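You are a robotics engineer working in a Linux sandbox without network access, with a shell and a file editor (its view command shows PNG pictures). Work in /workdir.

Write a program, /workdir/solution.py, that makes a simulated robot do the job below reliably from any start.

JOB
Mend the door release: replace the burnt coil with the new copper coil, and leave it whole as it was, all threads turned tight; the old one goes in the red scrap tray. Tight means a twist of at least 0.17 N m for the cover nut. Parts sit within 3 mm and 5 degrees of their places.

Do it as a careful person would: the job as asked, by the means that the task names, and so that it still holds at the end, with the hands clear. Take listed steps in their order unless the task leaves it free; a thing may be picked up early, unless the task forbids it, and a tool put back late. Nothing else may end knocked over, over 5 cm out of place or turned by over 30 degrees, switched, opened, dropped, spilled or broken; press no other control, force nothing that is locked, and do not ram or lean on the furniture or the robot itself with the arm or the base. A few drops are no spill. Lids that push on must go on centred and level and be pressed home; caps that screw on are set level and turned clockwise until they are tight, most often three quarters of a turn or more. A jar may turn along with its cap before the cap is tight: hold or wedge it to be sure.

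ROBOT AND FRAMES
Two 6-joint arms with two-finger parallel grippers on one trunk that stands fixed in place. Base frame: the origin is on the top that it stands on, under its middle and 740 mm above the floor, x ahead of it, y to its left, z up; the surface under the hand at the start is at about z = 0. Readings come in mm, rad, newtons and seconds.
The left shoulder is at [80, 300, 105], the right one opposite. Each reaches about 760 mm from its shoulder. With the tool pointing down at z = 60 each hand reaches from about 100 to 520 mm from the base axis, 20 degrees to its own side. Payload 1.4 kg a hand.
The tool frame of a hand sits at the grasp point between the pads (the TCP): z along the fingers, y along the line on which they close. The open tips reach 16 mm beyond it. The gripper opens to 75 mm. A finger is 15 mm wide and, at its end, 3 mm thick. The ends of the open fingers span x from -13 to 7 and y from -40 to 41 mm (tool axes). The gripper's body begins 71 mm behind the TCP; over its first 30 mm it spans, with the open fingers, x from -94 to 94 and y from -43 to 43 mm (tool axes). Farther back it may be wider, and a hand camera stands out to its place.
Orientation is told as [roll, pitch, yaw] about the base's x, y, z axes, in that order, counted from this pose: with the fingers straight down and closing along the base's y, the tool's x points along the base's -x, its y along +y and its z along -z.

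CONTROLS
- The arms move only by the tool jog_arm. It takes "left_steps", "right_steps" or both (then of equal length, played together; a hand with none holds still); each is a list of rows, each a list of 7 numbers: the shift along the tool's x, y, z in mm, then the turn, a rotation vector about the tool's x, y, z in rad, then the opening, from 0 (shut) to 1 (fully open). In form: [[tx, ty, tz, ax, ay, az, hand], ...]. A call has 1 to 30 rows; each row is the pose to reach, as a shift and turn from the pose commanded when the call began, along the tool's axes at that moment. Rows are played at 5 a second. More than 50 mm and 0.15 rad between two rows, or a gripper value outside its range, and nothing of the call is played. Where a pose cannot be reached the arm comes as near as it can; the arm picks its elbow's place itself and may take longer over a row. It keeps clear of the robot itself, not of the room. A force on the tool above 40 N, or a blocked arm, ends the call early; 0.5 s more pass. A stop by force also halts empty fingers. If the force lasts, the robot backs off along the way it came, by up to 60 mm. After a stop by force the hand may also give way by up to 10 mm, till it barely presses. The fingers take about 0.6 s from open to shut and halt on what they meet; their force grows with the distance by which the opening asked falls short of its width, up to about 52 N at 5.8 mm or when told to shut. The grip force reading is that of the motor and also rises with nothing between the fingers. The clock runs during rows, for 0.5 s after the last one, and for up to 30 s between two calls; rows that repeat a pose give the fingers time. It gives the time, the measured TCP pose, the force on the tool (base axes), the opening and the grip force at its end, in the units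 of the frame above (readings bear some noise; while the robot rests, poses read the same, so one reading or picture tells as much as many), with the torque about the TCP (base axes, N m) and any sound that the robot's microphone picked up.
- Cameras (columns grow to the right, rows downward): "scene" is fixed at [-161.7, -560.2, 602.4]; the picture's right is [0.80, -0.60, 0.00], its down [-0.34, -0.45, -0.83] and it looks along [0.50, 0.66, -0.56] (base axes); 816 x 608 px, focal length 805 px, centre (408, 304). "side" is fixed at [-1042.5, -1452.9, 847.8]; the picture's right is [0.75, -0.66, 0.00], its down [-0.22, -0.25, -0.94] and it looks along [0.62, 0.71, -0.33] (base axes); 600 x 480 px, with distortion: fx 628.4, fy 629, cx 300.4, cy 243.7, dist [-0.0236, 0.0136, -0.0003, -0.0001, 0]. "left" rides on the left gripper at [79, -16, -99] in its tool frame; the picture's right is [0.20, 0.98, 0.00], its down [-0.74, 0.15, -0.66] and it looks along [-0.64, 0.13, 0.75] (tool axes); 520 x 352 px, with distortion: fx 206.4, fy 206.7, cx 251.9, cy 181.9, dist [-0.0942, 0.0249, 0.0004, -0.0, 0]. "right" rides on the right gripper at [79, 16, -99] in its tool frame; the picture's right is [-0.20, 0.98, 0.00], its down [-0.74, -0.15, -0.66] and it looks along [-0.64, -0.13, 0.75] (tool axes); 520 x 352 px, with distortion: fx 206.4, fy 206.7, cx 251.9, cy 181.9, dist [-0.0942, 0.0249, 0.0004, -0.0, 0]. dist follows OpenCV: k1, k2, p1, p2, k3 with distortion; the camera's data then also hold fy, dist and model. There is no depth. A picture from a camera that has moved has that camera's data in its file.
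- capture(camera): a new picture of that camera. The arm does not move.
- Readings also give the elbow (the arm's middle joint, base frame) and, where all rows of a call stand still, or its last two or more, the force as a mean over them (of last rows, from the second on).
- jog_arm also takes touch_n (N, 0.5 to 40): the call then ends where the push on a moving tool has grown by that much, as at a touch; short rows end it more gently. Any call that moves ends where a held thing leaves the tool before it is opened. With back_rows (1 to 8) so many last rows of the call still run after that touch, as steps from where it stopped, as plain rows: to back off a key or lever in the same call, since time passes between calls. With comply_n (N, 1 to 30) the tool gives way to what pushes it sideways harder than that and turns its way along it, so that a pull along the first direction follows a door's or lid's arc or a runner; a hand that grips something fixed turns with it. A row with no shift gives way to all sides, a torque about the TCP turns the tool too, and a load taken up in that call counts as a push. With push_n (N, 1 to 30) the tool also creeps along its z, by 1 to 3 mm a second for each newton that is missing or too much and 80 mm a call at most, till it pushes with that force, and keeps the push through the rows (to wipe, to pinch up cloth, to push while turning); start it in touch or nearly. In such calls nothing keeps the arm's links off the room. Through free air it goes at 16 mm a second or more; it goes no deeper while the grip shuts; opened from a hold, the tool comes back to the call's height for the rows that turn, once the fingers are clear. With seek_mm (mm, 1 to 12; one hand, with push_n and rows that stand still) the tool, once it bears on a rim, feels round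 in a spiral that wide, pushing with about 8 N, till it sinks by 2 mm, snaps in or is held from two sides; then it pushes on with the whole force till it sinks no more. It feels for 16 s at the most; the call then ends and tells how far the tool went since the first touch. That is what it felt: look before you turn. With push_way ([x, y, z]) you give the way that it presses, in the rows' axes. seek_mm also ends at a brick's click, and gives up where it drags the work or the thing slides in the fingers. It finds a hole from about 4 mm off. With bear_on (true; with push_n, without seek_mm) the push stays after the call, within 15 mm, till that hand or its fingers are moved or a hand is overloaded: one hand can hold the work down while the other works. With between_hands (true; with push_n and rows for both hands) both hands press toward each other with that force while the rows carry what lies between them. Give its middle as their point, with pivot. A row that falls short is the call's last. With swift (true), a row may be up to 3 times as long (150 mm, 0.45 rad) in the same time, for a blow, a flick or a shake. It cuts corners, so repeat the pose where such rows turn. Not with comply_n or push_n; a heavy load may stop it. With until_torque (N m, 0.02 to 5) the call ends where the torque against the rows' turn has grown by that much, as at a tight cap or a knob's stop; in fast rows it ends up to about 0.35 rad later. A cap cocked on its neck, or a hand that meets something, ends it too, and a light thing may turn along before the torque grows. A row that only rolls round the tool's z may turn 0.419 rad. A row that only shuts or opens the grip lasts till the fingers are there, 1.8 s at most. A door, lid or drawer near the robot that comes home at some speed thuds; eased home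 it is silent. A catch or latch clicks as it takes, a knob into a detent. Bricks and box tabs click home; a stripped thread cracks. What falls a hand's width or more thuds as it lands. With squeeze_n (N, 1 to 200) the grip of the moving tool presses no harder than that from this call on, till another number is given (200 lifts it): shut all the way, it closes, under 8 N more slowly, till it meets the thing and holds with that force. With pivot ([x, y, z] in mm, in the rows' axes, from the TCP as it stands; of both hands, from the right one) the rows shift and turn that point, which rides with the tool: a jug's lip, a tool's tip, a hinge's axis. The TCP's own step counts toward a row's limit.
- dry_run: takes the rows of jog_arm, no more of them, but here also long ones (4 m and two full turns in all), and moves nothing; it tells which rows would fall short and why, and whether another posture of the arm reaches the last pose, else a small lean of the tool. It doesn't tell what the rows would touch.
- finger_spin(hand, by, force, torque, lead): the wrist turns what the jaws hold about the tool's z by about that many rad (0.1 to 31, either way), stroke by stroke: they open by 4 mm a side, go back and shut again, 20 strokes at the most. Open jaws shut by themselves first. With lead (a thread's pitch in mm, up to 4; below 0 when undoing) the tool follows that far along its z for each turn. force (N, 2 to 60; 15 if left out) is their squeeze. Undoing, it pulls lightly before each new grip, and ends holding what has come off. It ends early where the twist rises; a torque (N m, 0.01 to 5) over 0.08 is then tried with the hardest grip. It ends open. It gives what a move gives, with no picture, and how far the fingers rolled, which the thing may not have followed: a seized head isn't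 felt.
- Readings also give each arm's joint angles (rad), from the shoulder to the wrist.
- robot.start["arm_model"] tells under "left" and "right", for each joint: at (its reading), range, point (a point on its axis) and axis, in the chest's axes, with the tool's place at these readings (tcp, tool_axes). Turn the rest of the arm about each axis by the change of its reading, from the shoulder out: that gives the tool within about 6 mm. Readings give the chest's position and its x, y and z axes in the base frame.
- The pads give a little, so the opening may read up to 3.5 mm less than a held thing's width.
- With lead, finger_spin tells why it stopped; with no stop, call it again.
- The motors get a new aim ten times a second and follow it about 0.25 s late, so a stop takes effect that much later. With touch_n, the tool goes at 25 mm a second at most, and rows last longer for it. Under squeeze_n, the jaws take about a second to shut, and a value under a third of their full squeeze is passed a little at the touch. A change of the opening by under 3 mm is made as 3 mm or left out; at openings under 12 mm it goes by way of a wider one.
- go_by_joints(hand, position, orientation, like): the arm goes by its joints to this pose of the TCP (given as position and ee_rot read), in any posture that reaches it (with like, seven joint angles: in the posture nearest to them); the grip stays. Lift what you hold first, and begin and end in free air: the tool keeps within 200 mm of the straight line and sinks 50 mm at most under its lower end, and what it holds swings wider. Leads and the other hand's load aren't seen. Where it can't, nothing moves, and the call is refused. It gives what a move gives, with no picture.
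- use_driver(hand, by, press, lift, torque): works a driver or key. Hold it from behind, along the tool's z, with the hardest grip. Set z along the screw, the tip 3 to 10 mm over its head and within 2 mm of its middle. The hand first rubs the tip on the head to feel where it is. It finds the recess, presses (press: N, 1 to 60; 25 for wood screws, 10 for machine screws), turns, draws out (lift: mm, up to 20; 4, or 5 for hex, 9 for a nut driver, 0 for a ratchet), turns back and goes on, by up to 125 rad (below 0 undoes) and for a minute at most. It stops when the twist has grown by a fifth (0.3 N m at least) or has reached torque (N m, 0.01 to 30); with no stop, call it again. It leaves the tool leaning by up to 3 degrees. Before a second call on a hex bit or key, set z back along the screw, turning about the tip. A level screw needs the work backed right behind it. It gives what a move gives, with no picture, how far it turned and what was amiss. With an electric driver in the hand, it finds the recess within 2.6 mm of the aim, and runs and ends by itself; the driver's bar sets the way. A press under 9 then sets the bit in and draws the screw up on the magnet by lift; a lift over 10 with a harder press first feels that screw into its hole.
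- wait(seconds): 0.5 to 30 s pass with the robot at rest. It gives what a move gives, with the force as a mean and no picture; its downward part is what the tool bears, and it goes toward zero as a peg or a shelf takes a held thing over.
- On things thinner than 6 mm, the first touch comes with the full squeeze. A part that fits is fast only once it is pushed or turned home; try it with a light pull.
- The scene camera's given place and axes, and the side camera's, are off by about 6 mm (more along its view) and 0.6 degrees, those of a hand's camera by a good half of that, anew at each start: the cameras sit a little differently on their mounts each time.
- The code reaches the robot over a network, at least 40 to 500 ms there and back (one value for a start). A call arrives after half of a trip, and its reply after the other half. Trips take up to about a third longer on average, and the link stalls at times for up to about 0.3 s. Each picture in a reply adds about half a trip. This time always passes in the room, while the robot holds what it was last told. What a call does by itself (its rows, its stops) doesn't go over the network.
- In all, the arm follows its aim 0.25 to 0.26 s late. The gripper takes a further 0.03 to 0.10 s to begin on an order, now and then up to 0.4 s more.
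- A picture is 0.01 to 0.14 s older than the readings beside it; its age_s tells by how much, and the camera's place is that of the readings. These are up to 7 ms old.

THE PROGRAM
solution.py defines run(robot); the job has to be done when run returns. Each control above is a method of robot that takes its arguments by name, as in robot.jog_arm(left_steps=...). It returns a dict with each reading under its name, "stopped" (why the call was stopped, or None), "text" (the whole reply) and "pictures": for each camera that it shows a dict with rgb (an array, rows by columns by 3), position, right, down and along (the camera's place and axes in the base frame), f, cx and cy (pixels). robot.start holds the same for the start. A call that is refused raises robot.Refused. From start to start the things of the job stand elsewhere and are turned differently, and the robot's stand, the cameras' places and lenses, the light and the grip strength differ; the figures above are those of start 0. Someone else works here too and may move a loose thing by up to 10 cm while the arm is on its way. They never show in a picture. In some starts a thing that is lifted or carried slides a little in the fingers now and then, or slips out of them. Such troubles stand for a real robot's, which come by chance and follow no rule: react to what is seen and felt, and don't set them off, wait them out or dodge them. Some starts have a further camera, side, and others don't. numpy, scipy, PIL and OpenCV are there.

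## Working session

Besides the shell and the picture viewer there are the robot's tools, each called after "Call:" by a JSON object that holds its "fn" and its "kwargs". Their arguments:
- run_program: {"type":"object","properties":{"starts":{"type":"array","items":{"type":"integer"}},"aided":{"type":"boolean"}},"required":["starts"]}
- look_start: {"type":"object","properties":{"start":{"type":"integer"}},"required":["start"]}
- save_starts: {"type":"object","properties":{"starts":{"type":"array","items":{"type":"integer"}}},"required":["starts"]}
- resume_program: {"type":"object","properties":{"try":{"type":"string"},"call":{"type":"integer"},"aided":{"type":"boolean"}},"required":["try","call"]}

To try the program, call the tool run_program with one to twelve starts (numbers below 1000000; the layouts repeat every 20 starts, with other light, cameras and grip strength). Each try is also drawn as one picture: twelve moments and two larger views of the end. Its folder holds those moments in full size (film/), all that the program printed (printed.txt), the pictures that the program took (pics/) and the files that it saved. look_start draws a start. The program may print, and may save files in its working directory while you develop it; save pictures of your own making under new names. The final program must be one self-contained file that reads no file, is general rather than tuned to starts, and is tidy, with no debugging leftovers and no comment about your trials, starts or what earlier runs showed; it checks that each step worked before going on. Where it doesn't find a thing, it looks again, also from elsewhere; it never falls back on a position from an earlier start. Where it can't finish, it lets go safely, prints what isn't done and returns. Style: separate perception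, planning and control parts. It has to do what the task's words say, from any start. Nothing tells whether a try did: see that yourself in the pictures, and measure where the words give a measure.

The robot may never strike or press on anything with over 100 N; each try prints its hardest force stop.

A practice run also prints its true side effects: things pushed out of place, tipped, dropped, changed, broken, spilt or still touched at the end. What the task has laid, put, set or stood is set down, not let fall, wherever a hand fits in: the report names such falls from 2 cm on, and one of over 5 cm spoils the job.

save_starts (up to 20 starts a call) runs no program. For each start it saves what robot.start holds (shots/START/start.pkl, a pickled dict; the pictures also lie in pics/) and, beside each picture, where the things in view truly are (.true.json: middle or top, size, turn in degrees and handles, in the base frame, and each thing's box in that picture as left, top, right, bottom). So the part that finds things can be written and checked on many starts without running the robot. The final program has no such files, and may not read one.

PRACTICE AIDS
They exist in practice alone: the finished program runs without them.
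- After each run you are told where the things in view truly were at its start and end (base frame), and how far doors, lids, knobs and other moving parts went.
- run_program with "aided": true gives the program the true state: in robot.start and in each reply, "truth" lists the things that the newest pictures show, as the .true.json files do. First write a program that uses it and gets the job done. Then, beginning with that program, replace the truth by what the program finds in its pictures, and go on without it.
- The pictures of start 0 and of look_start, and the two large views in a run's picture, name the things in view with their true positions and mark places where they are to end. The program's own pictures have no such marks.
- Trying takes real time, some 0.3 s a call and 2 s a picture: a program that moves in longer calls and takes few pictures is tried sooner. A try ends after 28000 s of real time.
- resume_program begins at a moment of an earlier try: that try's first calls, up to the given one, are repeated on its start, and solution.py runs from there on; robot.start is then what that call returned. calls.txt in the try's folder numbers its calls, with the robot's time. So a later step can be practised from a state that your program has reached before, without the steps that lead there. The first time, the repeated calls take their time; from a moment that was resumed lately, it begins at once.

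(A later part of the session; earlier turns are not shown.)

```bash
cd /workdir; cat src/1_geometry.py src/2_things.py
```

```text
"""Mend the door release: take it apart, swap the burnt coil for the new one, put it together.

Lengths are in mm, angles in rad, and poses are 4 x 4 matrices in these frames:
  bench: on the table under the middle of the release's cover, z up, the latch housing at -y;
  part:  at the middle of a part's underside, z up, x along its length;
  hand:  at the grasp point, z up the fingers, x away from the camera, the jaws closing along y.

The arms' readings are degrees off, so each hand is guided by its own camera: the edges of models
of the things are fitted to its pictures, which tells where the hand and the things truly are.
"""
import copy
import itertools

import cv2
import numpy as np


class Setback(Exception):
    """A step went wrong in a way that another attempt may mend."""


class Unfinished(Exception):
    """The job cannot go on."""


# ------------------------------------------------------------------------------------------------
# Geometry
# ------------------------------------------------------------------------------------------------

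TOOL_SIGNS = np.array([-1.0, 1.0, -1.0])  # The tool's axes in the hand frame.
ACROSS, UP = np.eye(3)[1:]


def rotation(vector):
    return cv2.Rodrigues(np.array(vector, float))[0]


def rotation_vector(axes):
    return cv2.Rodrigues(np.array(axes, float))[0].ravel()


def aligning(way, goal):
    """The rotation vector that turns one unit vector into another."""
    axis = np.cross(way, goal) + [1e-9, 0, 0]
    return axis / np.linalg.norm(axis) * np.arccos(np.clip(way @ goal, -1, 1))


def nearest_rotation(axes):
    u, _, v = np.linalg.svd(axes)
    return u @ v


def pose(position, axes):
    result = np.eye(4)
    result[:3, :3], result[:3, 3] = axes, position
    return result


def level(x=0.0, y=0.0, z=0.0, yaw=0.0):
    return pose([x, y, z], rotation([0, 0, yaw]))


def raised(frame, height):
    return level(z=height) @ frame


def inverse(frame):
    return pose(-frame[:3, :3].T @ frame[:3, 3], frame[:3, :3].T)


def transform(frame, points):
    return np.asarray(points) @ frame[:3, :3].T + frame[:3, 3]


def twist(motion):
    """The pose given by a shift and a rotation vector."""
    return pose(motion[:3], rotation(motion[3:]))


def untwist(frame):
    return np.r_[frame[:3, 3], rotation_vector(frame[:3, :3])]


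def adjoint(frame):
    """Carries a small twist from the axes of `frame` to those it is given in."""
    axes = frame[:3, :3]
    return np.block([[axes, np.cross(frame[:3, 3], axes.T).T], [np.zeros((3, 3)), axes]])


def heading(frame):
    return np.arctan2(frame[1, 0] - frame[0, 1], frame[0, 0] + frame[1, 1])


def tilt(frame):
    return np.arccos(np.clip(frame[2, 2], -1, 1))


def wrap(angle):
    return (angle + np.pi) % (2 * np.pi) - np.pi


def variance(*deviations):
    return np.diag(np.square(np.array(deviations, float)))


def in_axes(frame, covariance):
    """The covariance of a twist, told along the axes of `frame`."""
    turn = np.kron(np.eye(2), frame[:3, :3].T)
    return turn @ covariance @ turn.T


def matrix_root(covariance):
    values, vectors = np.linalg.eigh(covariance)
    return vectors * np.sqrt(np.maximum(values, 0))


def grid(xs, ys):
    return np.array(list(itertools.product(xs, ys)), float)


def spaced(low, high, step):
    return np.linspace(low, high, int(np.ceil((high - low) / step)) + 1)


# ------------------------------------------------------------------------------------------------
# Models of the things
# ------------------------------------------------------------------------------------------------

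GREEN, BOARD, CREAM, WHITE = (98, 130, 106), (200, 195, 180), (205, 196, 172), (215, 208, 195)
SLATE, STEEL, BLACK, BROWN = (68, 69, 72), (140, 140, 132), (52, 50, 50), (90, 66, 50)
GOLD, COPPER, BLUE, RED = (215, 160, 50), (178, 88, 36), (64, 102, 176), (166, 52, 50)
SHADE = (136, 130, 119)

BOARD_TOP, BOARD_X, BOARD_Y = 8.0, (-115.0, 153.8), (-360.0, 339.2)
TRAY_FLOOR = 4.0
STUD_Y, STUD_TOP, PITCH = 32.0, 72.0, 1.0
LENGTHWISE = -np.pi / 2

# The ways in which parts can lie, each told by the part's own direction that then points up.
UPRIGHT, ON_SIDE, ON_END, UPSIDE_DOWN = BOX_RESTS = np.array([UP, ACROSS, [1, 0, 0], -UP])
NUT_RESTS = np.array([[0, np.sin(angle), np.cos(angle)] for angle in np.radians([0, 53, 84, 180])])


class Solid:
    """A convex body between a lower and an upper outline, with points along its edges.

    `trust` weighs its edges in a fit; below zero, it also voids the edges that border on it.
    """

    def __init__(self, lower, upper, z0, z1, colour, frame=None, smooth=False, step=2.5, trust=1.0):
        frame = np.eye(4) if frame is None else frame
        count = len(lower)
        low = np.c_[np.array(lower, float), np.full(count, z0)]
        high = np.c_[np.array(upper, float), np.full(count, z1)]
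        sides = np.cross(np.roll(low, -1, 0) - low, high - low)
        sides /= np.linalg.norm(sides, axis=1)[:, None]
        self.normals = np.vstack([sides, [0, 0, 1], [0, 0, -1]]) @ frame[:3, :3].T
        self.offsets = np.r_[(sides * low).sum(1), z1, -z0] + self.normals @ frame[:3, 3]
        low, high = transform(frame, low), transform(frame, high)
        self.corners = np.vstack([low, high])
        self.middle = self.corners.mean(0)
        self.radius = np.linalg.norm(self.corners - self.middle, axis=1).max()
        self.colour, self.trust = np.array(colour, float), trust

        rows = []
        for i in range(count if trust > 0 else 0):
            following = (i + 1) % count
            for a, b, other_face, rounded in ((high[i], high[following], count, False),
                                              (low[i], low[following], count + 1, False),
                                              (low[i], high[i], (i - 1) % count, smooth)):
                length = np.linalg.norm(b - a)
                n = max(1, round(length / step))
                rows += [np.r_[a + (b - a) * (k + 0.5) / n, (b - a) / n, i, other_face, rounded]
                         for k in range(n)]
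        rows = np.reshape(rows, (-1, 9))
        self.points, self.strides = rows[:, :3], rows[:, 3:6]
        self.faces, self.rounded = rows[:, 6:8].astype(int), rows[:, 8] > 0

    def moved(self, frame):
        other = copy.copy(self)
        other.normals, other.strides = self.normals @ frame[:3, :3].T, self.strides @ frame[:3, :3].T
        other.offsets = self.offsets + other.normals @ frame[:3, 3]
        other.points, other.corners, other.middle = (
            transform(frame, points) for points in (self.points, self.corners, self.middle))
        return other

    def edges_facing(self, eye):
        front = (self.normals @ eye > self.offsets)[self.faces]
        return np.where(self.rounded, front[:, 0] ^ front[:, 1], front[:, 0] | front[:, 1])

    def hit(self, eye, rays):
        """The distance along each ray to the solid, and the face that it meets."""
        slope = rays @ self.normals.T
        reach = (self.offsets - self.normals @ eye) / np.where(slope == 0, 1e-12, slope)
        entering = np.where(slope < 0, reach, -np.inf)
        near, far = entering.max(1), np.where(slope >= 0, reach, np.inf).min(1)
        return np.where((near < far) & (near > 0), near, np.inf), entering.argmax(1)


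def rectangle(xs, ys):
    (x0, x1), (y0, y1) = sorted(xs), sorted(ys)
    return [[x0, y0], [x1, y0], [x1, y1], [x0, y1]]


def box(xs, ys, zs, colour, **options):
    return Solid(rectangle(xs, ys), rectangle(xs, ys), *zs, colour, **options)


def cylinder(x, y, radius, zs, colour, sides=24, **options):
    angles = np.arange(sides) * 2 * np.pi / sides
    radius *= 2 / (1 + np.cos(np.pi / sides))
    outline = np.c_[x + radius * np.cos(angles), y + radius * np.sin(angles)]
    return Solid(outline, outline, *zs, colour, smooth=True, **options)


def bench_solids():
    """The mat, the board, the jig and the release's body in it."""
    solids = [box((-175, 180), (-420, 400), (-5, 0), GREEN, trust=0),
              box(BOARD_X, BOARD_Y, (0, BOARD_TOP), BOARD, step=6, trust=0.7),
              box((-26.9, 26.9), (-115, 55.3), (8, 20), STEEL, trust=0.6),
              box((-26.8, 5.8), (-115.3, -107), (20, 47.4), STEEL, trust=0.6),
              box((-26.8, 5.8), (-63.8, -56.3), (20, 47.4), STEEL, trust=0.6),
              box((5.8, 26.9), (-115.3, -56.2), (20, 47), STEEL, trust=0.6),
              box((-25, 5.8), (-107, -63.8), (20, 44), GOLD, trust=-1)]
    for s in (-1, 1):
        solids += [box((27.3 * s, 35.6 * s), (-123.9, -94.1), (8, 15), SLATE),
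                   box((27.3 * s, 35.6 * s), (33.8, 63.8), (8, 15), SLATE),
                   box((11.2 * s, 27.3 * s), (-123.9, -115.5), (8, 15), SLATE),
                   box((11.2 * s, 27.3 * s), (55.5, 63.8), (8, 15), SLATE),
                   box((13.6 * s, 16.55 * s), (-21.55, 21.55), (20, 27), BLACK),
                   box((-13.6, 13.6), (18.6 * s, 21.55 * s), (20, 27), BLACK),
                   box((-6, 6), (7 * s, 13 * s), (20, 20.1), GOLD, step=1.5),
                   cylinder(0, STUD_Y * s, 3, (20, STUD_TOP), STEEL, sides=10, trust=-1)]
    return solids


def board_rim():
    """A screen over the board's outline, which would pass for the edge of a pale part."""
    strips = [((x - 7, x + 7), BOARD_Y) for x in BOARD_X] + [(BOARD_X, (y - 9, y + 9)) for y in BOARD_Y]
    return [box(xs, ys, (0, BOARD_TOP + 0.1), BOARD, trust=-1) for xs, ys in strips]


def holes(radius, top):
    return [cylinder(s * STUD_Y, 0, radius, (top - 1, top + 0.02), (25, 25, 30), sides=16)
            for s in (-1, 1)]


def nut_solids():
    """A cover nut's head, the crown on it, the collar under it and the bore in that."""
    return [cylinder(0, 0, 11.8, (5.3, 14.5), BLACK), cylinder(0, 0, 8, (14.5, 16), BLACK, trust=0),
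            cylinder(0, 0, 7.4, (0, 5.3), BLACK),
            cylinder(0, 0, 3, (-0.02, 1), (8, 8, 8), sides=16, trust=2)]


def cover_solids():
    """The cover's shell, the shade in its open underside and the holes for the studs."""
    return [box((-54, 54), (-27, 27), (0, 42), CREAM), box((-51, 51), (-24, 24), (-0.02, 1), SHADE),
            *holes(3.8, 42)]


def coil_solids(winding, bobbin):
    along_x = pose([0, 0, 14.2], rotation([0, np.pi / 2, 0]))
    return [cylinder(0, 0, 12.9, (-14.2, 14.2), winding, frame=along_x),
            box((-14.2, 14.2), (-12.9, 12.9), (0, 2), bobbin),
            *(box((14.2 * s, 18.15 * s), (-12.9, 12.9), (0, 27), bobbin) for s in (-1, 1))]


def tray_solids():
    solids = [box((-53, 53), (-48, 48), (0, TRAY_FLOOR), RED, trust=0)]
    for s in (-1, 1):
        solids += [box((-55, 55), (48 * s, 50 * s), (0, 26.5), RED, step=4),
                   box((53 * s, 55 * s), (-48, 48), (0, 26.5), RED, step=4)]
    return solids


# Sections of a finger from its tip up: height, extent along x, inner and outer face along y.
FINGER = np.array([[-16.0, -4.8, 5.4, 0.25, 2.32],
                   [-11.1, -6.3, 9.6, -0.05, 3.03],
                   [5.5, -5.5, 24.2, 0.38, 5.37],
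                   [45.0, -7.2, 58.8, 2.71, 19.28]])


def gripper_solids(opening, swell=0.0, trust=1.0):
    solids = [box((-40, 94), (-90, 90), (66, 110), BLACK, trust=-1)]
    for s in (-1, 1):
        sections = [rectangle((x0 - swell, x1 + swell),
                              (s * (opening / 2 + inner - swell), s * (opening / 2 + outer + swell)))
                    for _, x0, x1, inner, outer in FINGER]
        for i, share in enumerate((1, 1, 0.5)):
            solids.append(Solid(sections[i], sections[i + 1], FINGER[i, 0] - swell,
                                FINGER[i + 1, 0], BLACK, step=1.5, trust=trust * share))
        solids.append(box((-10, 80), (s * (opening / 2 - 1), s * (opening / 2 + 30)), (40, 75),
                          BLACK, trust=-1))
    return solids


class Part:
    """A loose thing: its shape, how to handle it, and where it is believed to be.

    `rests` are the ways it can lie, `grip` is the height of the grasp point, `lean` how far a hand
    has room to lean at it, and `catch` how far above its seat it stands when it misses the studs or
    the pocket. `pose` is in the bench frame, or in the hand frame while `holder` has it.
    """

    def __init__(self, name, solids, rests=(UPRIGHT,), grip=0.0, squeeze=28, lean=0.62, seat=None,
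                 catch=0.0, hover=None, turns=(0.0,), is_round=False):
        self.name, self.solids, self.rests = name, solids, rests
        self.grip, self.squeeze, self.lean = grip, squeeze, lean
        self.seat, self.catch, self.turns, self.is_round = seat, catch, turns, is_round
        self.hover = catch + 3.5 if hover is None else hover
        self.corners = np.vstack([solid.corners for solid in solids])
        self.extent = np.ptp(self.corners, axis=0)
        self.middle = np.array([0, 0, self.extent[2] / 2])
        footprint = grid(*(spaced(-half, half, 9) for half in self.extent[:2] / 2))
        self.outline = np.vstack([np.c_[footprint, np.full(len(footprint), height)]
                                  for height in (0, self.extent[2])])
        self.shroud = box(*np.transpose(self.middle + np.outer([-1, 1], self.extent / 2 + 3)), BLACK,
                          trust=-1)
        self.pose, self.cov, self.drift = None, None, None
        self.place, self.holder, self.failed_grips, self.drags = 'unknown', None, [], 0

    @property
    def centre(self):
        return transform(self.pose, self.middle)

    def width(self, grip):
        """Its width between the jaws of a hand at `grip` in its own frame."""
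        return self.extent[np.abs(grip[:3, 1]).argmax()]

    def faces(self, up):
        """Its rests and their like round its own z; if it is round, those toward `up`."""
        yaws = [np.arctan2(-up[0], up[1])] if self.is_round else [0, np.pi]
        return [rotation([0, 0, yaw]) @ rest for rest in self.rests for yaw in yaws]

    def stature(self, face):
        """The height of its middle when it lies with `face` up."""
        return ((self.middle - self.corners) @ face).max()

    def falls_to(self, up):
        """The face that is up once it has been let go with its own direction `up` upward."""
        return max(self.faces(up), key=lambda face: face @ up / self.stature(face))

    def turned(self, frame, face, way):
        """A pose of it, turned about its middle till its own direction `face` points along `way`."""
        axes = rotation(aligning(frame[:3, :3] @ face, way)) @ frame[:3, :3]
        return pose(transform(frame, self.middle) - axes @ self.middle, axes)

    def squared(self, frame):
        """Its pose in a hand once the jaws have squared and centred it."""
        if self.is_round:
            frame = frame @ level(yaw=np.arctan2(-frame[1, 0], frame[1, 1]))
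        face = max([*np.eye(3), *-np.eye(3)], key=lambda normal: normal @ frame[1, :3])
        return level(y=-transform(frame, self.middle)[1]) @ self.turned(frame, face, ACROSS)

    def lowered(self, frame, floor):
        return raised(frame, floor - transform(frame, self.corners)[:, 2].min())

    def resting(self, frame, floor):
        """The pose into which it falls from `frame` on to the height `floor`."""
        return self.lowered(self.turned(frame, self.falls_to(frame[2, :3]), UP), floor)

    def attitudes(self, rests):
        """Its poses, at all headings, when it lies at the origin in one of these ways."""
        frames = []
        for rest in rests:
            frame = self.lowered(self.turned(level(*-self.middle), rest, UP), 0)
            spans, flat = np.abs(frame[:3, :3]) @ self.extent, abs(rest[2]) > 0.99
            yaws = spaced(0, np.pi if flat else 2 * np.pi, 12 / np.hypot(*spans[:2]))[1:]
            frames += [level(yaw=yaw) @ frame for yaw in ([0.0] if flat and self.is_round else yaws)]
        return frames

    def looseness(self, frame, flat):
        """The covariance of its points being a mm off `frame`: any way, or only sliding if `flat`."""
        spans, free = np.abs(frame[:3, :3]) @ self.extent, float(not flat)
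        turns = np.array([free, free, 1]) / (np.sqrt(spans @ spans - spans ** 2) / 2)
        into = adjoint(pose(self.middle, frame[:3, :3].T))
        return into @ variance(1, 1, free, *turns) @ into.T

    def same_way_round(self, frame):
        """A pose of it or the one half a turn round that looks alike, whichever is nearer its last."""
        last = frame if self.pose is None else self.pose
        return frame if last[:3, 0] @ frame[:3, 0] >= 0 else frame @ level(yaw=np.pi)

    def believe(self, place, frame, cov, drift, holder=None):
        """Sets where it is, how well that is known, and how much that loosens between looks."""
        self.place, self.pose, self.cov, self.drift, self.holder = place, frame, cov, drift, holder

    def lay(self, frame, flat=True, doubt=1.5):
        """Notes it as lying loose, either `flat` on a face or propped up."""
        looseness = self.looseness(frame, flat)
        self.believe('loose', frame, looseness * doubt ** 2, looseness * 0.1)

    def lose(self, frame):
        self.believe('unknown', frame, None, None)

    def mount(self, height=0.0):
        rise = 0.5 if self.is_round else 0.0
        self.believe('mounted', raised(self.seat, height), variance(0.4, 0.4, rise, 0, 0, 0.004),
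                     variance(0.03, 0.03, rise, 0, 0, 0))


class World:
    """All the things of the job."""

    def __init__(self):
        def seat(height, y=0.0):
            return level(0, y, height, LENGTHWISE)

        def nut(y):
            return Part('cover nut', nut_solids(), NUT_RESTS, 19.5, squeeze=200, seat=seat(62, y),
                        catch=10, turns=(0.0, np.pi / 2, np.pi), is_round=True)

        def coil(name, winding, bobbin):
            return Part(name, coil_solids(winding, bobbin), BOX_RESTS, 28, seat=seat(20), catch=7.5,
                        turns=(0.0, np.pi))

        self.bench = bench_solids()
        self.nuts = [nut(STUD_Y), nut(-STUD_Y)]
        self.cover = Part('cover', cover_solids(), BOX_RESTS, 32, lean=0.79, seat=seat(20), catch=14,
                          hover=31)
        self.bar = Part('retainer bar', [box((-41, 41), (-8, 8), (0, 9), BLUE)] + holes(3.6, 9),
                        (UPRIGHT, ON_SIDE), 20, seat=seat(48), catch=24)
        self.burnt = coil('burnt coil', (46, 42, 40), BROWN)
        self.coil = coil('new coil', COPPER, WHITE)
        self.tray = Part('scrap tray', tray_solids())
        self.parts = self.nuts + [self.cover, self.bar, self.burnt, self.coil, self.tray]
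        for part in self.nuts + [self.cover, self.bar, self.burnt]:
            part.mount()

    def standing(self, *besides):
        """The parts whose place on the bench is known."""
        return [part for part in self.parts if part.place in ('mounted', 'loose') and part not in besides]

    def astray(self, *besides):
        """The parts that have been lost sight of."""
        return [part for part in self.parts
                if part.place == 'unknown' and part.pose is not None and part not in besides]

    def held(self):
        return [part for part in self.parts if part.place == 'held']

    def in_tray(self, part):
        return part.place == self.tray.place == 'loose' and bool(
            (np.abs(transform(inverse(self.tray.pose), part.centre)) < (44, 39, 26)).all())
```

```bash
cd /workdir; cat src/3_perception.py
```

```text
# ------------------------------------------------------------------------------------------------
# Perception
# ------------------------------------------------------------------------------------------------

POOR_FIT, GOOD_FIT, SURE_FIT = 0.25, 0.45, 0.55
SLIDE = variance(6, 0.3, 6, 0.01, 0.15, 0.01)
SAMPLES = np.random.default_rng(0).standard_normal((900, 6))


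class Picture:
    """A hand camera's picture with its lens model."""

    def __init__(self, shot):
        self.rgb = np.asarray(shot['rgb'], np.float32)
        self.size = np.array(self.rgb.shape[1::-1])
        self.focal = np.array([shot['f'], shot.get('fy', shot['f'])])
        self.centre = np.array([shot['cx'], shot['cy']]) - 0.5
        self.distortion = np.array(shot.get('dist', np.zeros(5)), float)
        self._gradients = {}

    def pixels(self, points):
        flat = points[..., :2] / np.maximum(points[..., 2:], 1e-3)
        x, y = flat[..., :1], flat[..., 1:]
        r2 = np.minimum(x * x + y * y, 9)
        k1, k2, p1, p2, k3 = self.distortion
        skew = np.concatenate([2 * p1 * x * y + p2 * (r2 + 2 * x * x),
                               2 * p2 * x * y + p1 * (r2 + 2 * y * y)], -1)
        return (flat * (1 + r2 * (k1 + r2 * (k2 + r2 * k3))) + skew) * self.focal + self.centre

    def shows(self, points):
        pixels = self.pixels(points)
        return (points[..., 2] > 15) & ((pixels > 3) & (pixels < self.size - 4)).all(-1)

    def flow(self, frame, points):
        """How the pixels of points move with a small twist of their frame (n x 2 x 6)."""
        seen = transform(frame, points)
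        pixels = self.pixels(seen)
        shift = np.stack([self.pixels(seen + 0.05 * axis) - pixels for axis in frame[:3, :3].T], -1)
        return np.concatenate([shift, np.cross(points[:, None], shift)], -1) / 0.05

    def rays(self, pixels):
        flat = cv2.undistortPoints(((pixels - self.centre) / self.focal)[:, None], np.eye(3),
                                   self.distortion)[:, 0]
        rays = np.c_[flat, np.ones(len(flat))]
        return rays / np.linalg.norm(rays, axis=1)[:, None]

    def tones(self):
        """The logarithms of its colours, judged against its pale surfaces."""
        soft = cv2.GaussianBlur(self.rgb, (0, 0), 0.8) + 8
        light = soft.mean(2)
        pale = (soft.max(2) < 1.45 * soft.min(2)) & (light > np.percentile(light, 60))
        return np.log(soft / (np.median(soft[pale], 0) if pale.any() else np.array(BOARD, float)))

    def colours(self, pixels):
        pixels = pixels.astype(np.float32)
        return cv2.remap(self.rgb, pixels[..., 0], pixels[..., 1], cv2.INTER_LINEAR,
                         borderMode=cv2.BORDER_REPLICATE)

    def gradients(self, pixels, blur):
        """The relative gradients of the three colours along both picture axes."""
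        if blur not in self._gradients:
            soft = cv2.GaussianBlur(self.rgb, (0, 0), blur)
            both = np.dstack([cv2.Sobel(soft, cv2.CV_32F, 1, 0), cv2.Sobel(soft, cv2.CV_32F, 0, 1)])
            both *= 2.5 * blur / 8 / (soft.mean(2, keepdims=True) + 10)
            both[[0, -1]], both[:, [0, -1]] = 0, 0
            self._gradients[blur] = both
        index = np.clip(np.rint(pixels), 0, self.size - 1).astype(int)
        return self._gradients[blur][index[..., 1], index[..., 0]]


class Layer:
    """Solids as a picture should show them, at `pose` in the camera's frame.

    `cov` is how far they may be off by themselves; if they ride with the camera, its own error
    does not move them.
    """

    def __init__(self, solids, expected, cov=None, rides=False):
        self.solids, self.expected, self.pose, self.rides = solids, expected, expected, rides
        self.cov = np.zeros((6, 6)) if cov is None else cov
        self.offset, self.fitted_cov = np.zeros(6), self.cov
        self.edges, self.found, self.sought = None, 0.0, 0.0

    def shift(self, camera):
        base = self.expected if self.rides else twist(camera) @ self.expected
        self.pose = base @ twist(self.offset)

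    @property
    def quality(self):
        """The share of its edges that were found in the picture."""
        return self.found / (self.sought + 3)


def cast(layers, rays, up):
    """Depth, shaded colour, trust and a label of the first face on each ray."""
    count = len(rays)
    depth, colour = np.full(count, np.inf), np.zeros((count, 3))
    trust, label = np.full(count, -1.0), np.zeros((count, 3))
    for layer in layers:
        axes = layer.pose[:3, :3]
        eye, local = -axes.T @ layer.pose[:3, 3], rays @ axes
        for solid in layer.solids:
            toward = solid.middle - eye
            along = local @ toward
            near = np.flatnonzero((toward @ toward - along ** 2 < solid.radius ** 2)
                                  & (along > -solid.radius))
            if len(near):
                distance, face = solid.hit(eye, local[near])
                first = distance < depth[near]
                near, normals = near[first], solid.normals[face[first]] @ axes.T
                depth[near], trust[near], label[near] = distance[first], solid.trust, normals
                colour[near] = solid.colour * (0.68 + 0.32 * np.clip(normals @ up, -0.5, 1))[:, None]
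    return depth, colour, trust, label


class Edges:
    """The points on a layer's edges that should be visible, and the contrast expected there.

    Between two pale faces, the light decides which is the brighter, so either way counts.
    """

    def __init__(self, picture, layer, layers, up):
        frame = layer.pose
        eye = inverse(frame)[:3, 3]
        facing = [(solid, solid.edges_facing(eye)) for solid in layer.solids]
        points = np.vstack([solid.points[chosen] for solid, chosen in facing])
        strides = np.vstack([solid.strides[chosen] for solid, chosen in facing]) @ frame[:3, :3].T
        trust = np.concatenate([np.full(chosen.sum(), solid.trust) for solid, chosen in facing])
        inside = picture.shows(transform(frame, points))
        points, strides, trust = points[inside], strides[inside], trust[inside]

        seen = transform(frame, points)
        pixels, distance = picture.pixels(seen), np.linalg.norm(seen, axis=1)
        rays = seen / distance[:, None]
        aside = np.cross(rays, strides)
        aside /= np.linalg.norm(aside, axis=1)[:, None] + 1e-9
        along = (picture.pixels(seen + 0.1 * strides) - pixels) * 10
        length = np.linalg.norm(along, axis=1) + 1e-9
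        along /= length[:, None]

        probe = aside * 1.3 / picture.focal[0]
        hits = cast(layers, np.vstack([rays, rays + probe, rays - probe]), up)
        depth, colour, borders, label = (np.split(values, 3) for values in hits)
        step = (colour[1] - colour[2]) / ((colour[1] + colour[2]).mean(1, keepdims=True) / 2 + 10)
        contrast = np.linalg.norm(step, axis=1) / np.sqrt(3)
        parted = ((np.abs(label[1] - label[2]).sum(1) > 0.8)
                  | (np.abs(1 / depth[1] - 1 / depth[2]) * distance ** 2 > 6))
        pale = parted & (np.minimum(colour[1].min(1), colour[2].min(1)) > 105) & (trust == 1)
        step[pale], contrast[pale] = 1, 0.2
        keep = ((depth[0] > distance - 0.7) & (borders[1] >= 0) & (borders[2] >= 0)
                & (contrast > 0.18))

        self.points, self.pixels, self.along = points[keep], pixels[keep], along[keep]
        self.across = np.c_[-self.along[:, 1], self.along[:, 0]]
        self.mix = step[keep] / np.abs(step[keep]).sum(1, keepdims=True)
        self.contrast, self.pale = contrast[keep], pale[keep]
        self.weight = (np.minimum(1, length / 3) * trust * np.clip(contrast / 0.6, 0.4, 1))[keep]

    def __len__(self):
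        return len(self.points)

    def score(self, picture, pixels, blur, chosen=slice(None)):
        """How much edge the picture holds at each of several placements of the points."""
        gradients = picture.gradients(pixels, blur)
        mix = self.mix[chosen, None]
        across, along = (np.einsum('hnk,nk->hn', gradients,
                                   (way[chosen, :, None] * mix).reshape(-1, 6).astype(np.float32))
                         for way in (self.across, self.along))
        strength = np.where(self.pale[chosen], np.abs(across), across) - np.abs(along)
        return np.clip(strength / (0.6 * self.contrast[chosen]), 0, 1) @ self.weight[chosen]

    def match(self, picture, reach):
        """The three best edges in the picture across each point: their offsets and strengths."""
        steps = np.arange(-reach - 1.5, reach + 1.51, 0.5)
        line = self.pixels[:, None] + steps[:, None] * self.across[:, None]
        profile = sum(picture.colours(line + k * self.along[:, None]) for k in (-1, 0, 1)) / 3
        signal, light = (profile * self.mix[:, None]).sum(2), profile.mean(2)
        slope = signal[:, 3:] - signal[:, :-3]
        slope[self.pale] = np.abs(slope[self.pale])
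        strength = slope / ((light[:, 3:] + light[:, :-3]) / 2 + 10) / self.contrast[:, None]
        is_peak = (slope[:, 1:-1] >= slope[:, :-2]) & (slope[:, 1:-1] > slope[:, 2:])
        peaks = np.where(is_peak, strength[:, 1:-1], 0)
        best, rows = np.argsort(-peaks, 1)[:, :3], np.arange(len(self))[:, None]
        before, at, after = (slope[rows, best + k] for k in range(3))
        fine = np.clip(0.5 * (before - after) / np.minimum(before - 2 * at + after, -1e-6), -.5, .5)
        offsets = steps[best + 1] + 0.75 + 0.5 * fine
        return offsets, np.clip((peaks[rows, best] - 0.08) / 0.22, 0, 1)


def best_guess(picture, groups, cov):
    """Samples twists from `cov`, coarse to fine, for the one that lays edges best on the picture.

    Each group is a set of edges with the flow of their pixels under the twist.
    """
    root, total = matrix_root(cov), sum(len(edges) for edges, _ in groups)
    if not total:
        return np.zeros(6)
    thin = slice(None, None, 1 + total // 260)
    groups = [(edges, flow[thin] @ root) for edges, flow in groups if len(edges)]
    spread = np.sqrt(np.median(np.concatenate([(flow ** 2).sum((1, 2)) for _, flow in groups])))
    best, scatter = np.zeros(6), np.eye(6) * 1.2
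    for blur in [blur for blur in (4.0, 2.5, 1.5) if blur < spread]:
        trials = np.vstack([best, best + SAMPLES @ scatter.T])
        score = sum(edges.score(picture, edges.pixels[thin] + np.einsum('nik,hk->hni', flow, trials),
                                blur, thin) for edges, flow in groups)
        order = np.argsort(0.4 * (trials ** 2).sum(1) - score * thin.step)
        best = trials[order[0]]
        scatter = matrix_root(np.cov(trials[order[:25]].T) * 0.6)
    return root @ best


def align(picture, layers, up, camera_cov=None, screens=()):
    """Fits the camera's error and each layer's own to the picture's edges, all together.

    Returns the twist of the scene in the camera's frame and its covariance. `screens` are further
    layers that only hide things or stand behind them.
    """
    camera_cov = np.zeros((6, 6)) if camera_cov is None else camera_cov
    roots = [matrix_root(camera_cov)] + [matrix_root(layer.cov) for layer in layers]
    state = np.zeros((len(roots), 6))

    def place():
        for layer, root, own in zip(layers, roots[1:], state[1:]):
            layer.offset = root @ own
            layer.shift(roots[0] @ state[0])

    def trace():
        place()
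        for layer in layers:
            layer.edges = Edges(picture, layer, layers + list(screens), up)

    def guess(index, groups):
        cov = roots[index] @ roots[index].T
        state[index] = np.linalg.lstsq(roots[index], best_guess(picture, groups, cov), 1e-7)[0]

    if camera_cov.any():
        trace()
        guess(0, [(layer.edges, picture.flow(np.eye(4), transform(layer.pose, layer.edges.points)))
                  for layer in layers if not layer.rides])
    trace()
    for index, layer in enumerate(layers, 1):
        guess(index, [(layer.edges, picture.flow(layer.pose, layer.edges.points))])

    for reach in (4.0, 2.0):
        trace()
        matches = [layer.edges.match(picture, reach) if len(layer.edges) else None
                   for layer in layers]
        for scale in np.geomspace(0.7 * reach, 0.2 * reach + 0.3, 4):
            normal, pull = np.eye(state.size), -state.ravel()
            for index, (layer, match) in enumerate(zip(layers, matches), 1):
                layer.found = layer.sought = 0.0
                if match is None:
                    continue
                edges, (offsets, strengths) = layer.edges, match
                moved = picture.pixels(transform(layer.pose, edges.points)) - edges.pixels
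                misses = offsets - (moved * edges.across).sum(1)[:, None]
                belief = strengths / (1 + (misses / scale) ** 2) ** 2
                pick = np.arange(len(edges)), belief.argmax(1)
                miss, weight = misses[pick], belief[pick] * edges.weight / max(scale, 0.8) ** 2
                own = np.einsum('ni,nik->nk', edges.across, picture.flow(layer.pose, edges.points))
                shared = own @ adjoint(inverse(layer.pose)) * (not layer.rides)
                slopes = np.hstack([shared @ roots[0], own @ roots[index]])
                columns = np.r_[:6, 6 * index:6 * index + 6]
                normal[np.ix_(columns, columns)] += slopes.T @ (slopes * weight[:, None])
                pull[columns] += slopes.T @ (weight * miss)
                layer.found = (strengths[pick] * (np.abs(miss) < 1)) @ edges.weight
                layer.sought = edges.weight.sum()
            state += np.linalg.solve(normal, pull).reshape(-1, 6)
            place()

    fitted = np.linalg.inv(normal)
    covs = [root @ fitted[6 * i:6 * i + 6, 6 * i:6 * i + 6] @ root.T for i, root in enumerate(roots)]
    for layer, cov in zip(layers, covs[1:]):
        layer.fitted_cov = cov
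    return roots[0] @ state[0], covs[0]


class View:
    """A picture in which a thing made of `solids` is sought; the first of them is its core.

    `ground` is the frame of its poses in the camera's, and `screens` are the layers of all else.
    """

    SHIFTS = np.c_[grid(*[np.arange(-21, 22, 3.0)] * 2), np.zeros(225)]

    def __init__(self, picture, ground, solids, screens):
        self.picture, self.ground, self.solids, self.screens = picture, ground, solids, screens
        self.up, self.tones, body = ground[:3, 2], picture.tones(), solids[0]
        self.core = body.middle + 0.6 * (body.corners[::1 + len(body.corners) // 12] - body.middle)
        self.pixels = grid(*(np.arange(1, size, 2) for size in picture.size))
        self.rays = picture.rays(self.pixels)
        self.depth, colours, trust, _ = cast(screens, self.rays, self.up)
        self.unexplained = self.misfit(self.pixels, colours) * (trust >= 0)

    def misfit(self, pixels, colours):
        """From 0 to 1, how unlike these colours the picture is at these pixels."""
        index = np.clip(np.rint(pixels), 0, self.picture.size - 1).astype(int)
        wanted = np.log((colours + 8) / np.add(BOARD, 8))
        error = self.tones[index[..., 1], index[..., 0]] - wanted
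        hue, vividness = (np.linalg.norm(logs - logs.mean(-1, keepdims=True), axis=-1)
                          for logs in (error, wanted))
        excess = np.maximum(np.abs(error.mean(-1)) / 0.7, hue / (0.22 + 0.35 * vividness))
        return np.clip((excess - 0.6) / 0.8, 0, 1)

    def likely_shifts(self, frame):
        """The shifts of the thing from `frame` at which the picture has the colours of its core."""
        points = transform(self.ground, transform(frame, self.core) + self.SHIFTS[:, None])
        shown = self.picture.shows(points)
        if not shown.any():
            return self.SHIFTS[:0]
        rays = points[len(points) // 2]
        rays = rays / np.linalg.norm(rays, axis=1)[:, None]
        colours = cast([Layer(self.solids, self.ground @ frame)], rays, self.up)[1]
        alike = shown & (self.misfit(self.picture.pixels(points), colours) < 0.5)
        return self.SHIFTS[alike.mean(1) > 0.4]

    def gain(self, frame):
        """How much better the picture's colours are explained with the thing at `frame`.

        Pale faces earn little, as a shadow on the board looks the same.
        """
        seen = transform(self.ground @ frame, np.vstack([solid.corners for solid in self.solids]))
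        seen /= np.linalg.norm(seen, axis=1)[:, None]
        toward = seen.mean(0)
        near = np.flatnonzero(self.rays @ toward > (seen @ toward).min())
        depth, colours, _, _ = cast([Layer(self.solids, self.ground @ frame)], self.rays[near], self.up)
        front = depth < self.depth[near]
        near, colours = near[front], colours[front]
        gains = self.unexplained[near] - self.misfit(self.pixels[near], colours)
        return gains @ np.where((colours.min(1) > 80) & (gains > 0), 0.02, 0.2)

    def sweep(self, places, attitudes, count):
        """The best poses, by edges and colours, in one of `attitudes` near one of `places`."""
        results = []
        for place, attitude in itertools.product(places, attitudes):
            frame = level(*place) @ attitude
            shifts = self.likely_shifts(frame)
            if not len(shifts):
                continue
            layer = Layer(self.solids, self.ground @ frame)
            edges = Edges(self.picture, layer, [layer] + self.screens, self.up)
            if edges.weight.sum() < 5:
                continue
            thin = slice(None, None, 1 + len(edges) // 120)
            points = transform(self.ground, transform(frame, edges.points[thin]) + shifts[:, None])
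            score = edges.score(self.picture, self.picture.pixels(points), 1.5, thin)
            evidence = (score.max() - 0.35 * edges.weight[thin].sum()) * thin.step
            frame = level(*shifts[score.argmax()]) @ frame
            results.append((evidence + self.gain(frame), frame))
        return [frame for _, frame in sorted(results, key=lambda result: -result[0])[:count]]

    def fit(self, frame, cov):
        """Fits the thing near `frame`. Returns its pose and its layer."""
        layer = Layer(self.solids, self.ground @ frame, cov)
        align(self.picture, [layer], self.up, screens=self.screens)
        return frame @ twist(layer.offset), layer


class Sighting:
    """A part fitted to some views from a guess, lying `flat` or propped up, and how well it fits."""

    def __init__(self, views, part, guess, flat, doubts=(2.2,)):
        looseness = part.looseness(guess, flat)
        for doubt in doubts:
            cov = looseness * doubt ** 2
            for view in views:
                guess, layer = view.fit(guess, cov)
                cov = 3 * layer.fitted_cov + 0.5 * looseness
        frames, layers = zip(*(view.fit(guess, 0.6 * looseness) for view in views))
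        gain = sum(view.gain(frame) for view, frame in zip(views, frames))
        self.pose, self.flat = frames[0], flat
        self.evidence = gain + sum(layer.found - 0.4 * layer.sought for layer in layers)
        self.quality = np.mean([layer.quality for layer in layers])
        self.rank = self.evidence - 0.1 * abs(self.evidence) * (not flat)
        self.sure = self.quality > SURE_FIT and self.evidence > 10


def best_of(sightings):
    return max(sightings, key=lambda sighting: sighting.rank, default=None)


def locate_upright(view, part, places):
    """The best sighting of a part that stands on its foot near one of `places`, or None."""
    return best_of(Sighting([view], part, frame, True)
                   for frame in view.sweep(places, part.attitudes([UPRIGHT]), 4))


def locate(views, part, places, terrain, guesses=()):
    """The best sighting of a part that has fallen near one of `places`, or None.

    It lies flat on one of its faces, unless the `terrain` has something there to prop it up.
    """
    def propped(frame):
        return terrain.tops(transform(frame, part.outline), 3).max() > BOARD_TOP

    def flat(frame):
        floor = max(0, terrain.tops(transform(frame, [part.middle]), 0).max())
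        return Sighting(views, part, part.resting(frame, floor), True)

    guesses = list(guesses)
    for rest, spots in itertools.product(part.rests, (places, terrain.perches(places))):
        guesses += views[0].sweep(spots, part.attitudes([rest]), 3)
    sightings = [flat(frame) for frame in guesses]
    sightings += [Sighting(views, part, frame, False, (5, 2.5)) for frame in guesses if propped(frame)]
    for number, sample in enumerate(SAMPLES[:30] if sightings else ()):
        leaders = sorted(sightings, key=lambda sighting: -sighting.rank)[:3]
        frame = leaders[number % len(leaders)].pose
        frame = frame @ twist(4 * matrix_root(part.looseness(frame, False)) @ sample)
        free = propped(frame) and number % 4
        sightings.append(Sighting(views, part, frame, False, (4, 2.2)) if free else flat(frame))
    return best_of(sighting for sighting in sightings if sighting.flat or propped(sighting.pose))


class Eye:
    """A hand's camera, and a Kalman filter on where that hand truly is.

    Its state is the steady error of each joint's reading, the play that changes as the joints
    move, and the error of the bench's pose in the robot's frame.
    """

    OFFSET = variance(0.012, 0.015, 0.02, 0.04, 0.04, 0.04)
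    PLAY = variance(0.004, 0.004, 0.004, 0.005, 0.005, 0.005)
    BENCH = variance(15, 15, 2, 0.002, 0.002, 0.06)
    FIT = variance(0.15, 0.15, 0.15, 0.001, 0.001, 0.001)

    def __init__(self, chain, mount, q):
        self.chain, self.mount, self.last_q = chain, mount, q
        self.forget_bench()

    def forget_bench(self):
        self.bench, self.bench_found = np.eye(4), False
        self.offset, self.play = np.zeros(6), np.zeros(6)
        self.cov = np.kron(np.diag([1, 0, 0]), self.OFFSET) + np.kron(np.diag([0, 1, 0]), self.PLAY)
        self.cov[12:, 12:] = self.BENCH

    def hand(self, q):
        """The hand's true pose on the bench at these joint readings."""
        return inverse(self.bench) @ self.chain.forward(q + self.offset + self.play)[0]

    def calibrate(self, picture, opening):
        """Finds the camera's place on the hand from the outline of the open fingers."""
        hand = inverse(self.mount)
        fingers = Layer(gripper_solids(opening), hand, rides=False)
        backdrop = [box((-900, 900), (-900, 900), (-61, -60), (255, 255, 255), trust=0),
                    box((199, 200), (-900, 900), (-900, 900), (255, 255, 255), trust=0)]
        align(picture, [fingers], hand[:3, 2], variance(3, 3, 3, 0.003, 0.003, 0.003),
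              [Layer(backdrop, hand)])
        if fingers.quality > GOOD_FIT:
            self.mount = inverse(fingers.pose)
        return fingers.quality > GOOD_FIT

    def find_bench(self, picture, q, opening, world):
        """Finds the release with no earlier knowledge of where it stands."""
        ground = inverse(self.hand(q) @ self.mount)
        table = Layer([box((-900, 900), (-900, 900), (0, BOARD_TOP), BOARD, trust=0)], ground)
        release = [solid.moved(part.pose) for part in world.standing() if part.place == 'mounted'
                   for solid in part.solids] + world.bench[2:]
        view = View(picture, ground, release, [table, self._gripper(opening)])
        places = np.c_[grid(np.arange(160, 470, 42), np.arange(-252, 260, 42)), np.zeros(104)]
        trials = []
        for bench in view.sweep(places, [level(yaw=yaw) for yaw in spaced(-0.28, 0.28, 0.07)], 5):
            self.bench = bench
            found, sought = self._support(self._fit(picture, q, opening, world, 1.0)[0])
            trials.append((found / (sought + 10), bench))
        support, self.bench = max(trials, key=lambda trial: trial[0], default=(0.0, self.bench))
        self.bench_found = support > GOOD_FIT and self.observe(picture, q, opening, world) is not None
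        if not self.bench_found:
            self.forget_bench()
        return self.bench_found

    def observe(self, picture, q, opening, world):
        """Updates the hand and the parts in view. Returns the layer of each part, or None."""
        kept = 0.8 * np.exp(-np.abs(q - self.last_q) / 0.3)
        decay = np.r_[np.ones(6), kept, np.ones(6)]
        self.play, self.cov = self.play * kept, self.cov * np.outer(decay, decay)
        self.cov[6:12, 6:12] += self.PLAY * (1 - kept ** 2)
        self.cov[:6, :6] += np.diag(4e-6 * np.abs(q - self.last_q) + 1e-8)
        self.last_q = q
        for doubt in (1.0, 3.0):
            layers, camera, cov = self._fit(picture, q, opening, world, doubt)
            found, sought = self._support(layers)
            if found >= GOOD_FIT * (sought - 10):
                break
        else:
            return None
        self.cov[6:12, 6:12] += self.PLAY * (doubt ** 2 - 1)
        self._absorb(q, layers['bench'].pose, cov + self.FIT)
        for part in world.held():
            layers[part] = self._recheck_held(picture, part, layers, opening)
        for part in world.standing() + world.held():
            if layers[part].quality > GOOD_FIT:
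                part.pose = part.pose @ twist(layers[part].offset)
                part.cov = layers[part].fitted_cov
        return layers

    def view(self, picture, q, opening, world, part):
        """Makes ready to seek a part in a picture that has been observed."""
        ground = inverse(self.hand(q) @ self.mount)
        screens = [layer for other, layer in self._layers(ground, world).items() if other is not part]
        screens += [Layer([twin.shroud], ground @ twin.pose)
                    for twin in world.standing(part) if twin.name == part.name]
        screens += [Layer(board_rim(), ground), self._gripper(opening)]
        return View(picture, ground, part.solids, screens)

    def _gripper(self, opening):
        return Layer(gripper_solids(opening, swell=1.2, trust=-1), inverse(self.mount), rides=True)

    def _layers(self, ground, world):
        layers = {'bench': Layer(world.bench, ground)}
        for part in world.standing():
            layers[part] = Layer(part.solids, ground @ part.pose, part.cov + part.drift)
        for part in world.held():
            layers[part] = Layer(part.solids, inverse(self.mount) @ part.pose, part.cov + part.drift,
                                 rides=True)
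        return layers

    def _fit(self, picture, q, opening, world, doubt):
        layers = self._layers(inverse(self.hand(q) @ self.mount), world)
        cov = self.cov.copy()
        cov[6:12, 6:12] += self.PLAY * (doubt ** 2 - 1)
        effect = self._effect(q)
        return (layers, *align(picture, list(layers.values()), layers['bench'].pose[:3, 2],
                               effect @ cov @ effect.T, [self._gripper(opening)]))

    @staticmethod
    def _support(layers):
        """The edges found and sought on the standing things, but for loose ones that have gone."""
        fixed = [layer for part, layer in layers.items() if part == 'bench'
                 or part.place == 'mounted' or (not layer.rides and layer.quality > GOOD_FIT)]
        return sum(layer.found for layer in fixed), sum(layer.sought for layer in fixed)

    def _recheck_held(self, picture, part, layers, opening):
        """Fits a held part again as if it had slid, and keeps that fit if it is clearly better."""
        steady = layers[part]
        slid = Layer(part.solids, steady.expected, in_axes(part.pose, SLIDE), rides=True)
        screens = [layer for layer in layers.values() if layer is not steady]
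        align(picture, [slid], layers['bench'].pose[:3, 2],
              screens=screens + [self._gripper(opening)])
        return slid if slid.quality > steady.quality + 0.12 else steady

    def _effect(self, q):
        """How the state's errors twist the scene in the camera's frame."""
        hand, jacobian = self.chain.forward(q + self.offset + self.play)
        local = np.kron(np.eye(2), hand[:3, :3].T) @ jacobian
        joints = -adjoint(inverse(self.mount)) @ local
        return np.hstack([joints, joints, adjoint(inverse(hand @ self.mount) @ self.bench)])

    def _absorb(self, q, ground, cov):
        """Moves the state so that the bench lies at `ground` in the camera's frame."""
        effect = self._effect(q)
        expected = effect @ self.cov @ effect.T
        gain = self.cov @ effect.T @ np.linalg.inv(expected)
        for _ in range(3):
            change = gain @ untwist(ground @ self.hand(q) @ self.mount)
            self.offset, self.play = self.offset + change[:6], self.play + change[6:12]
            self.bench = self.bench @ twist(change[12:])
        self.cov = self.cov - gain @ (expected - cov) @ gain.T
```

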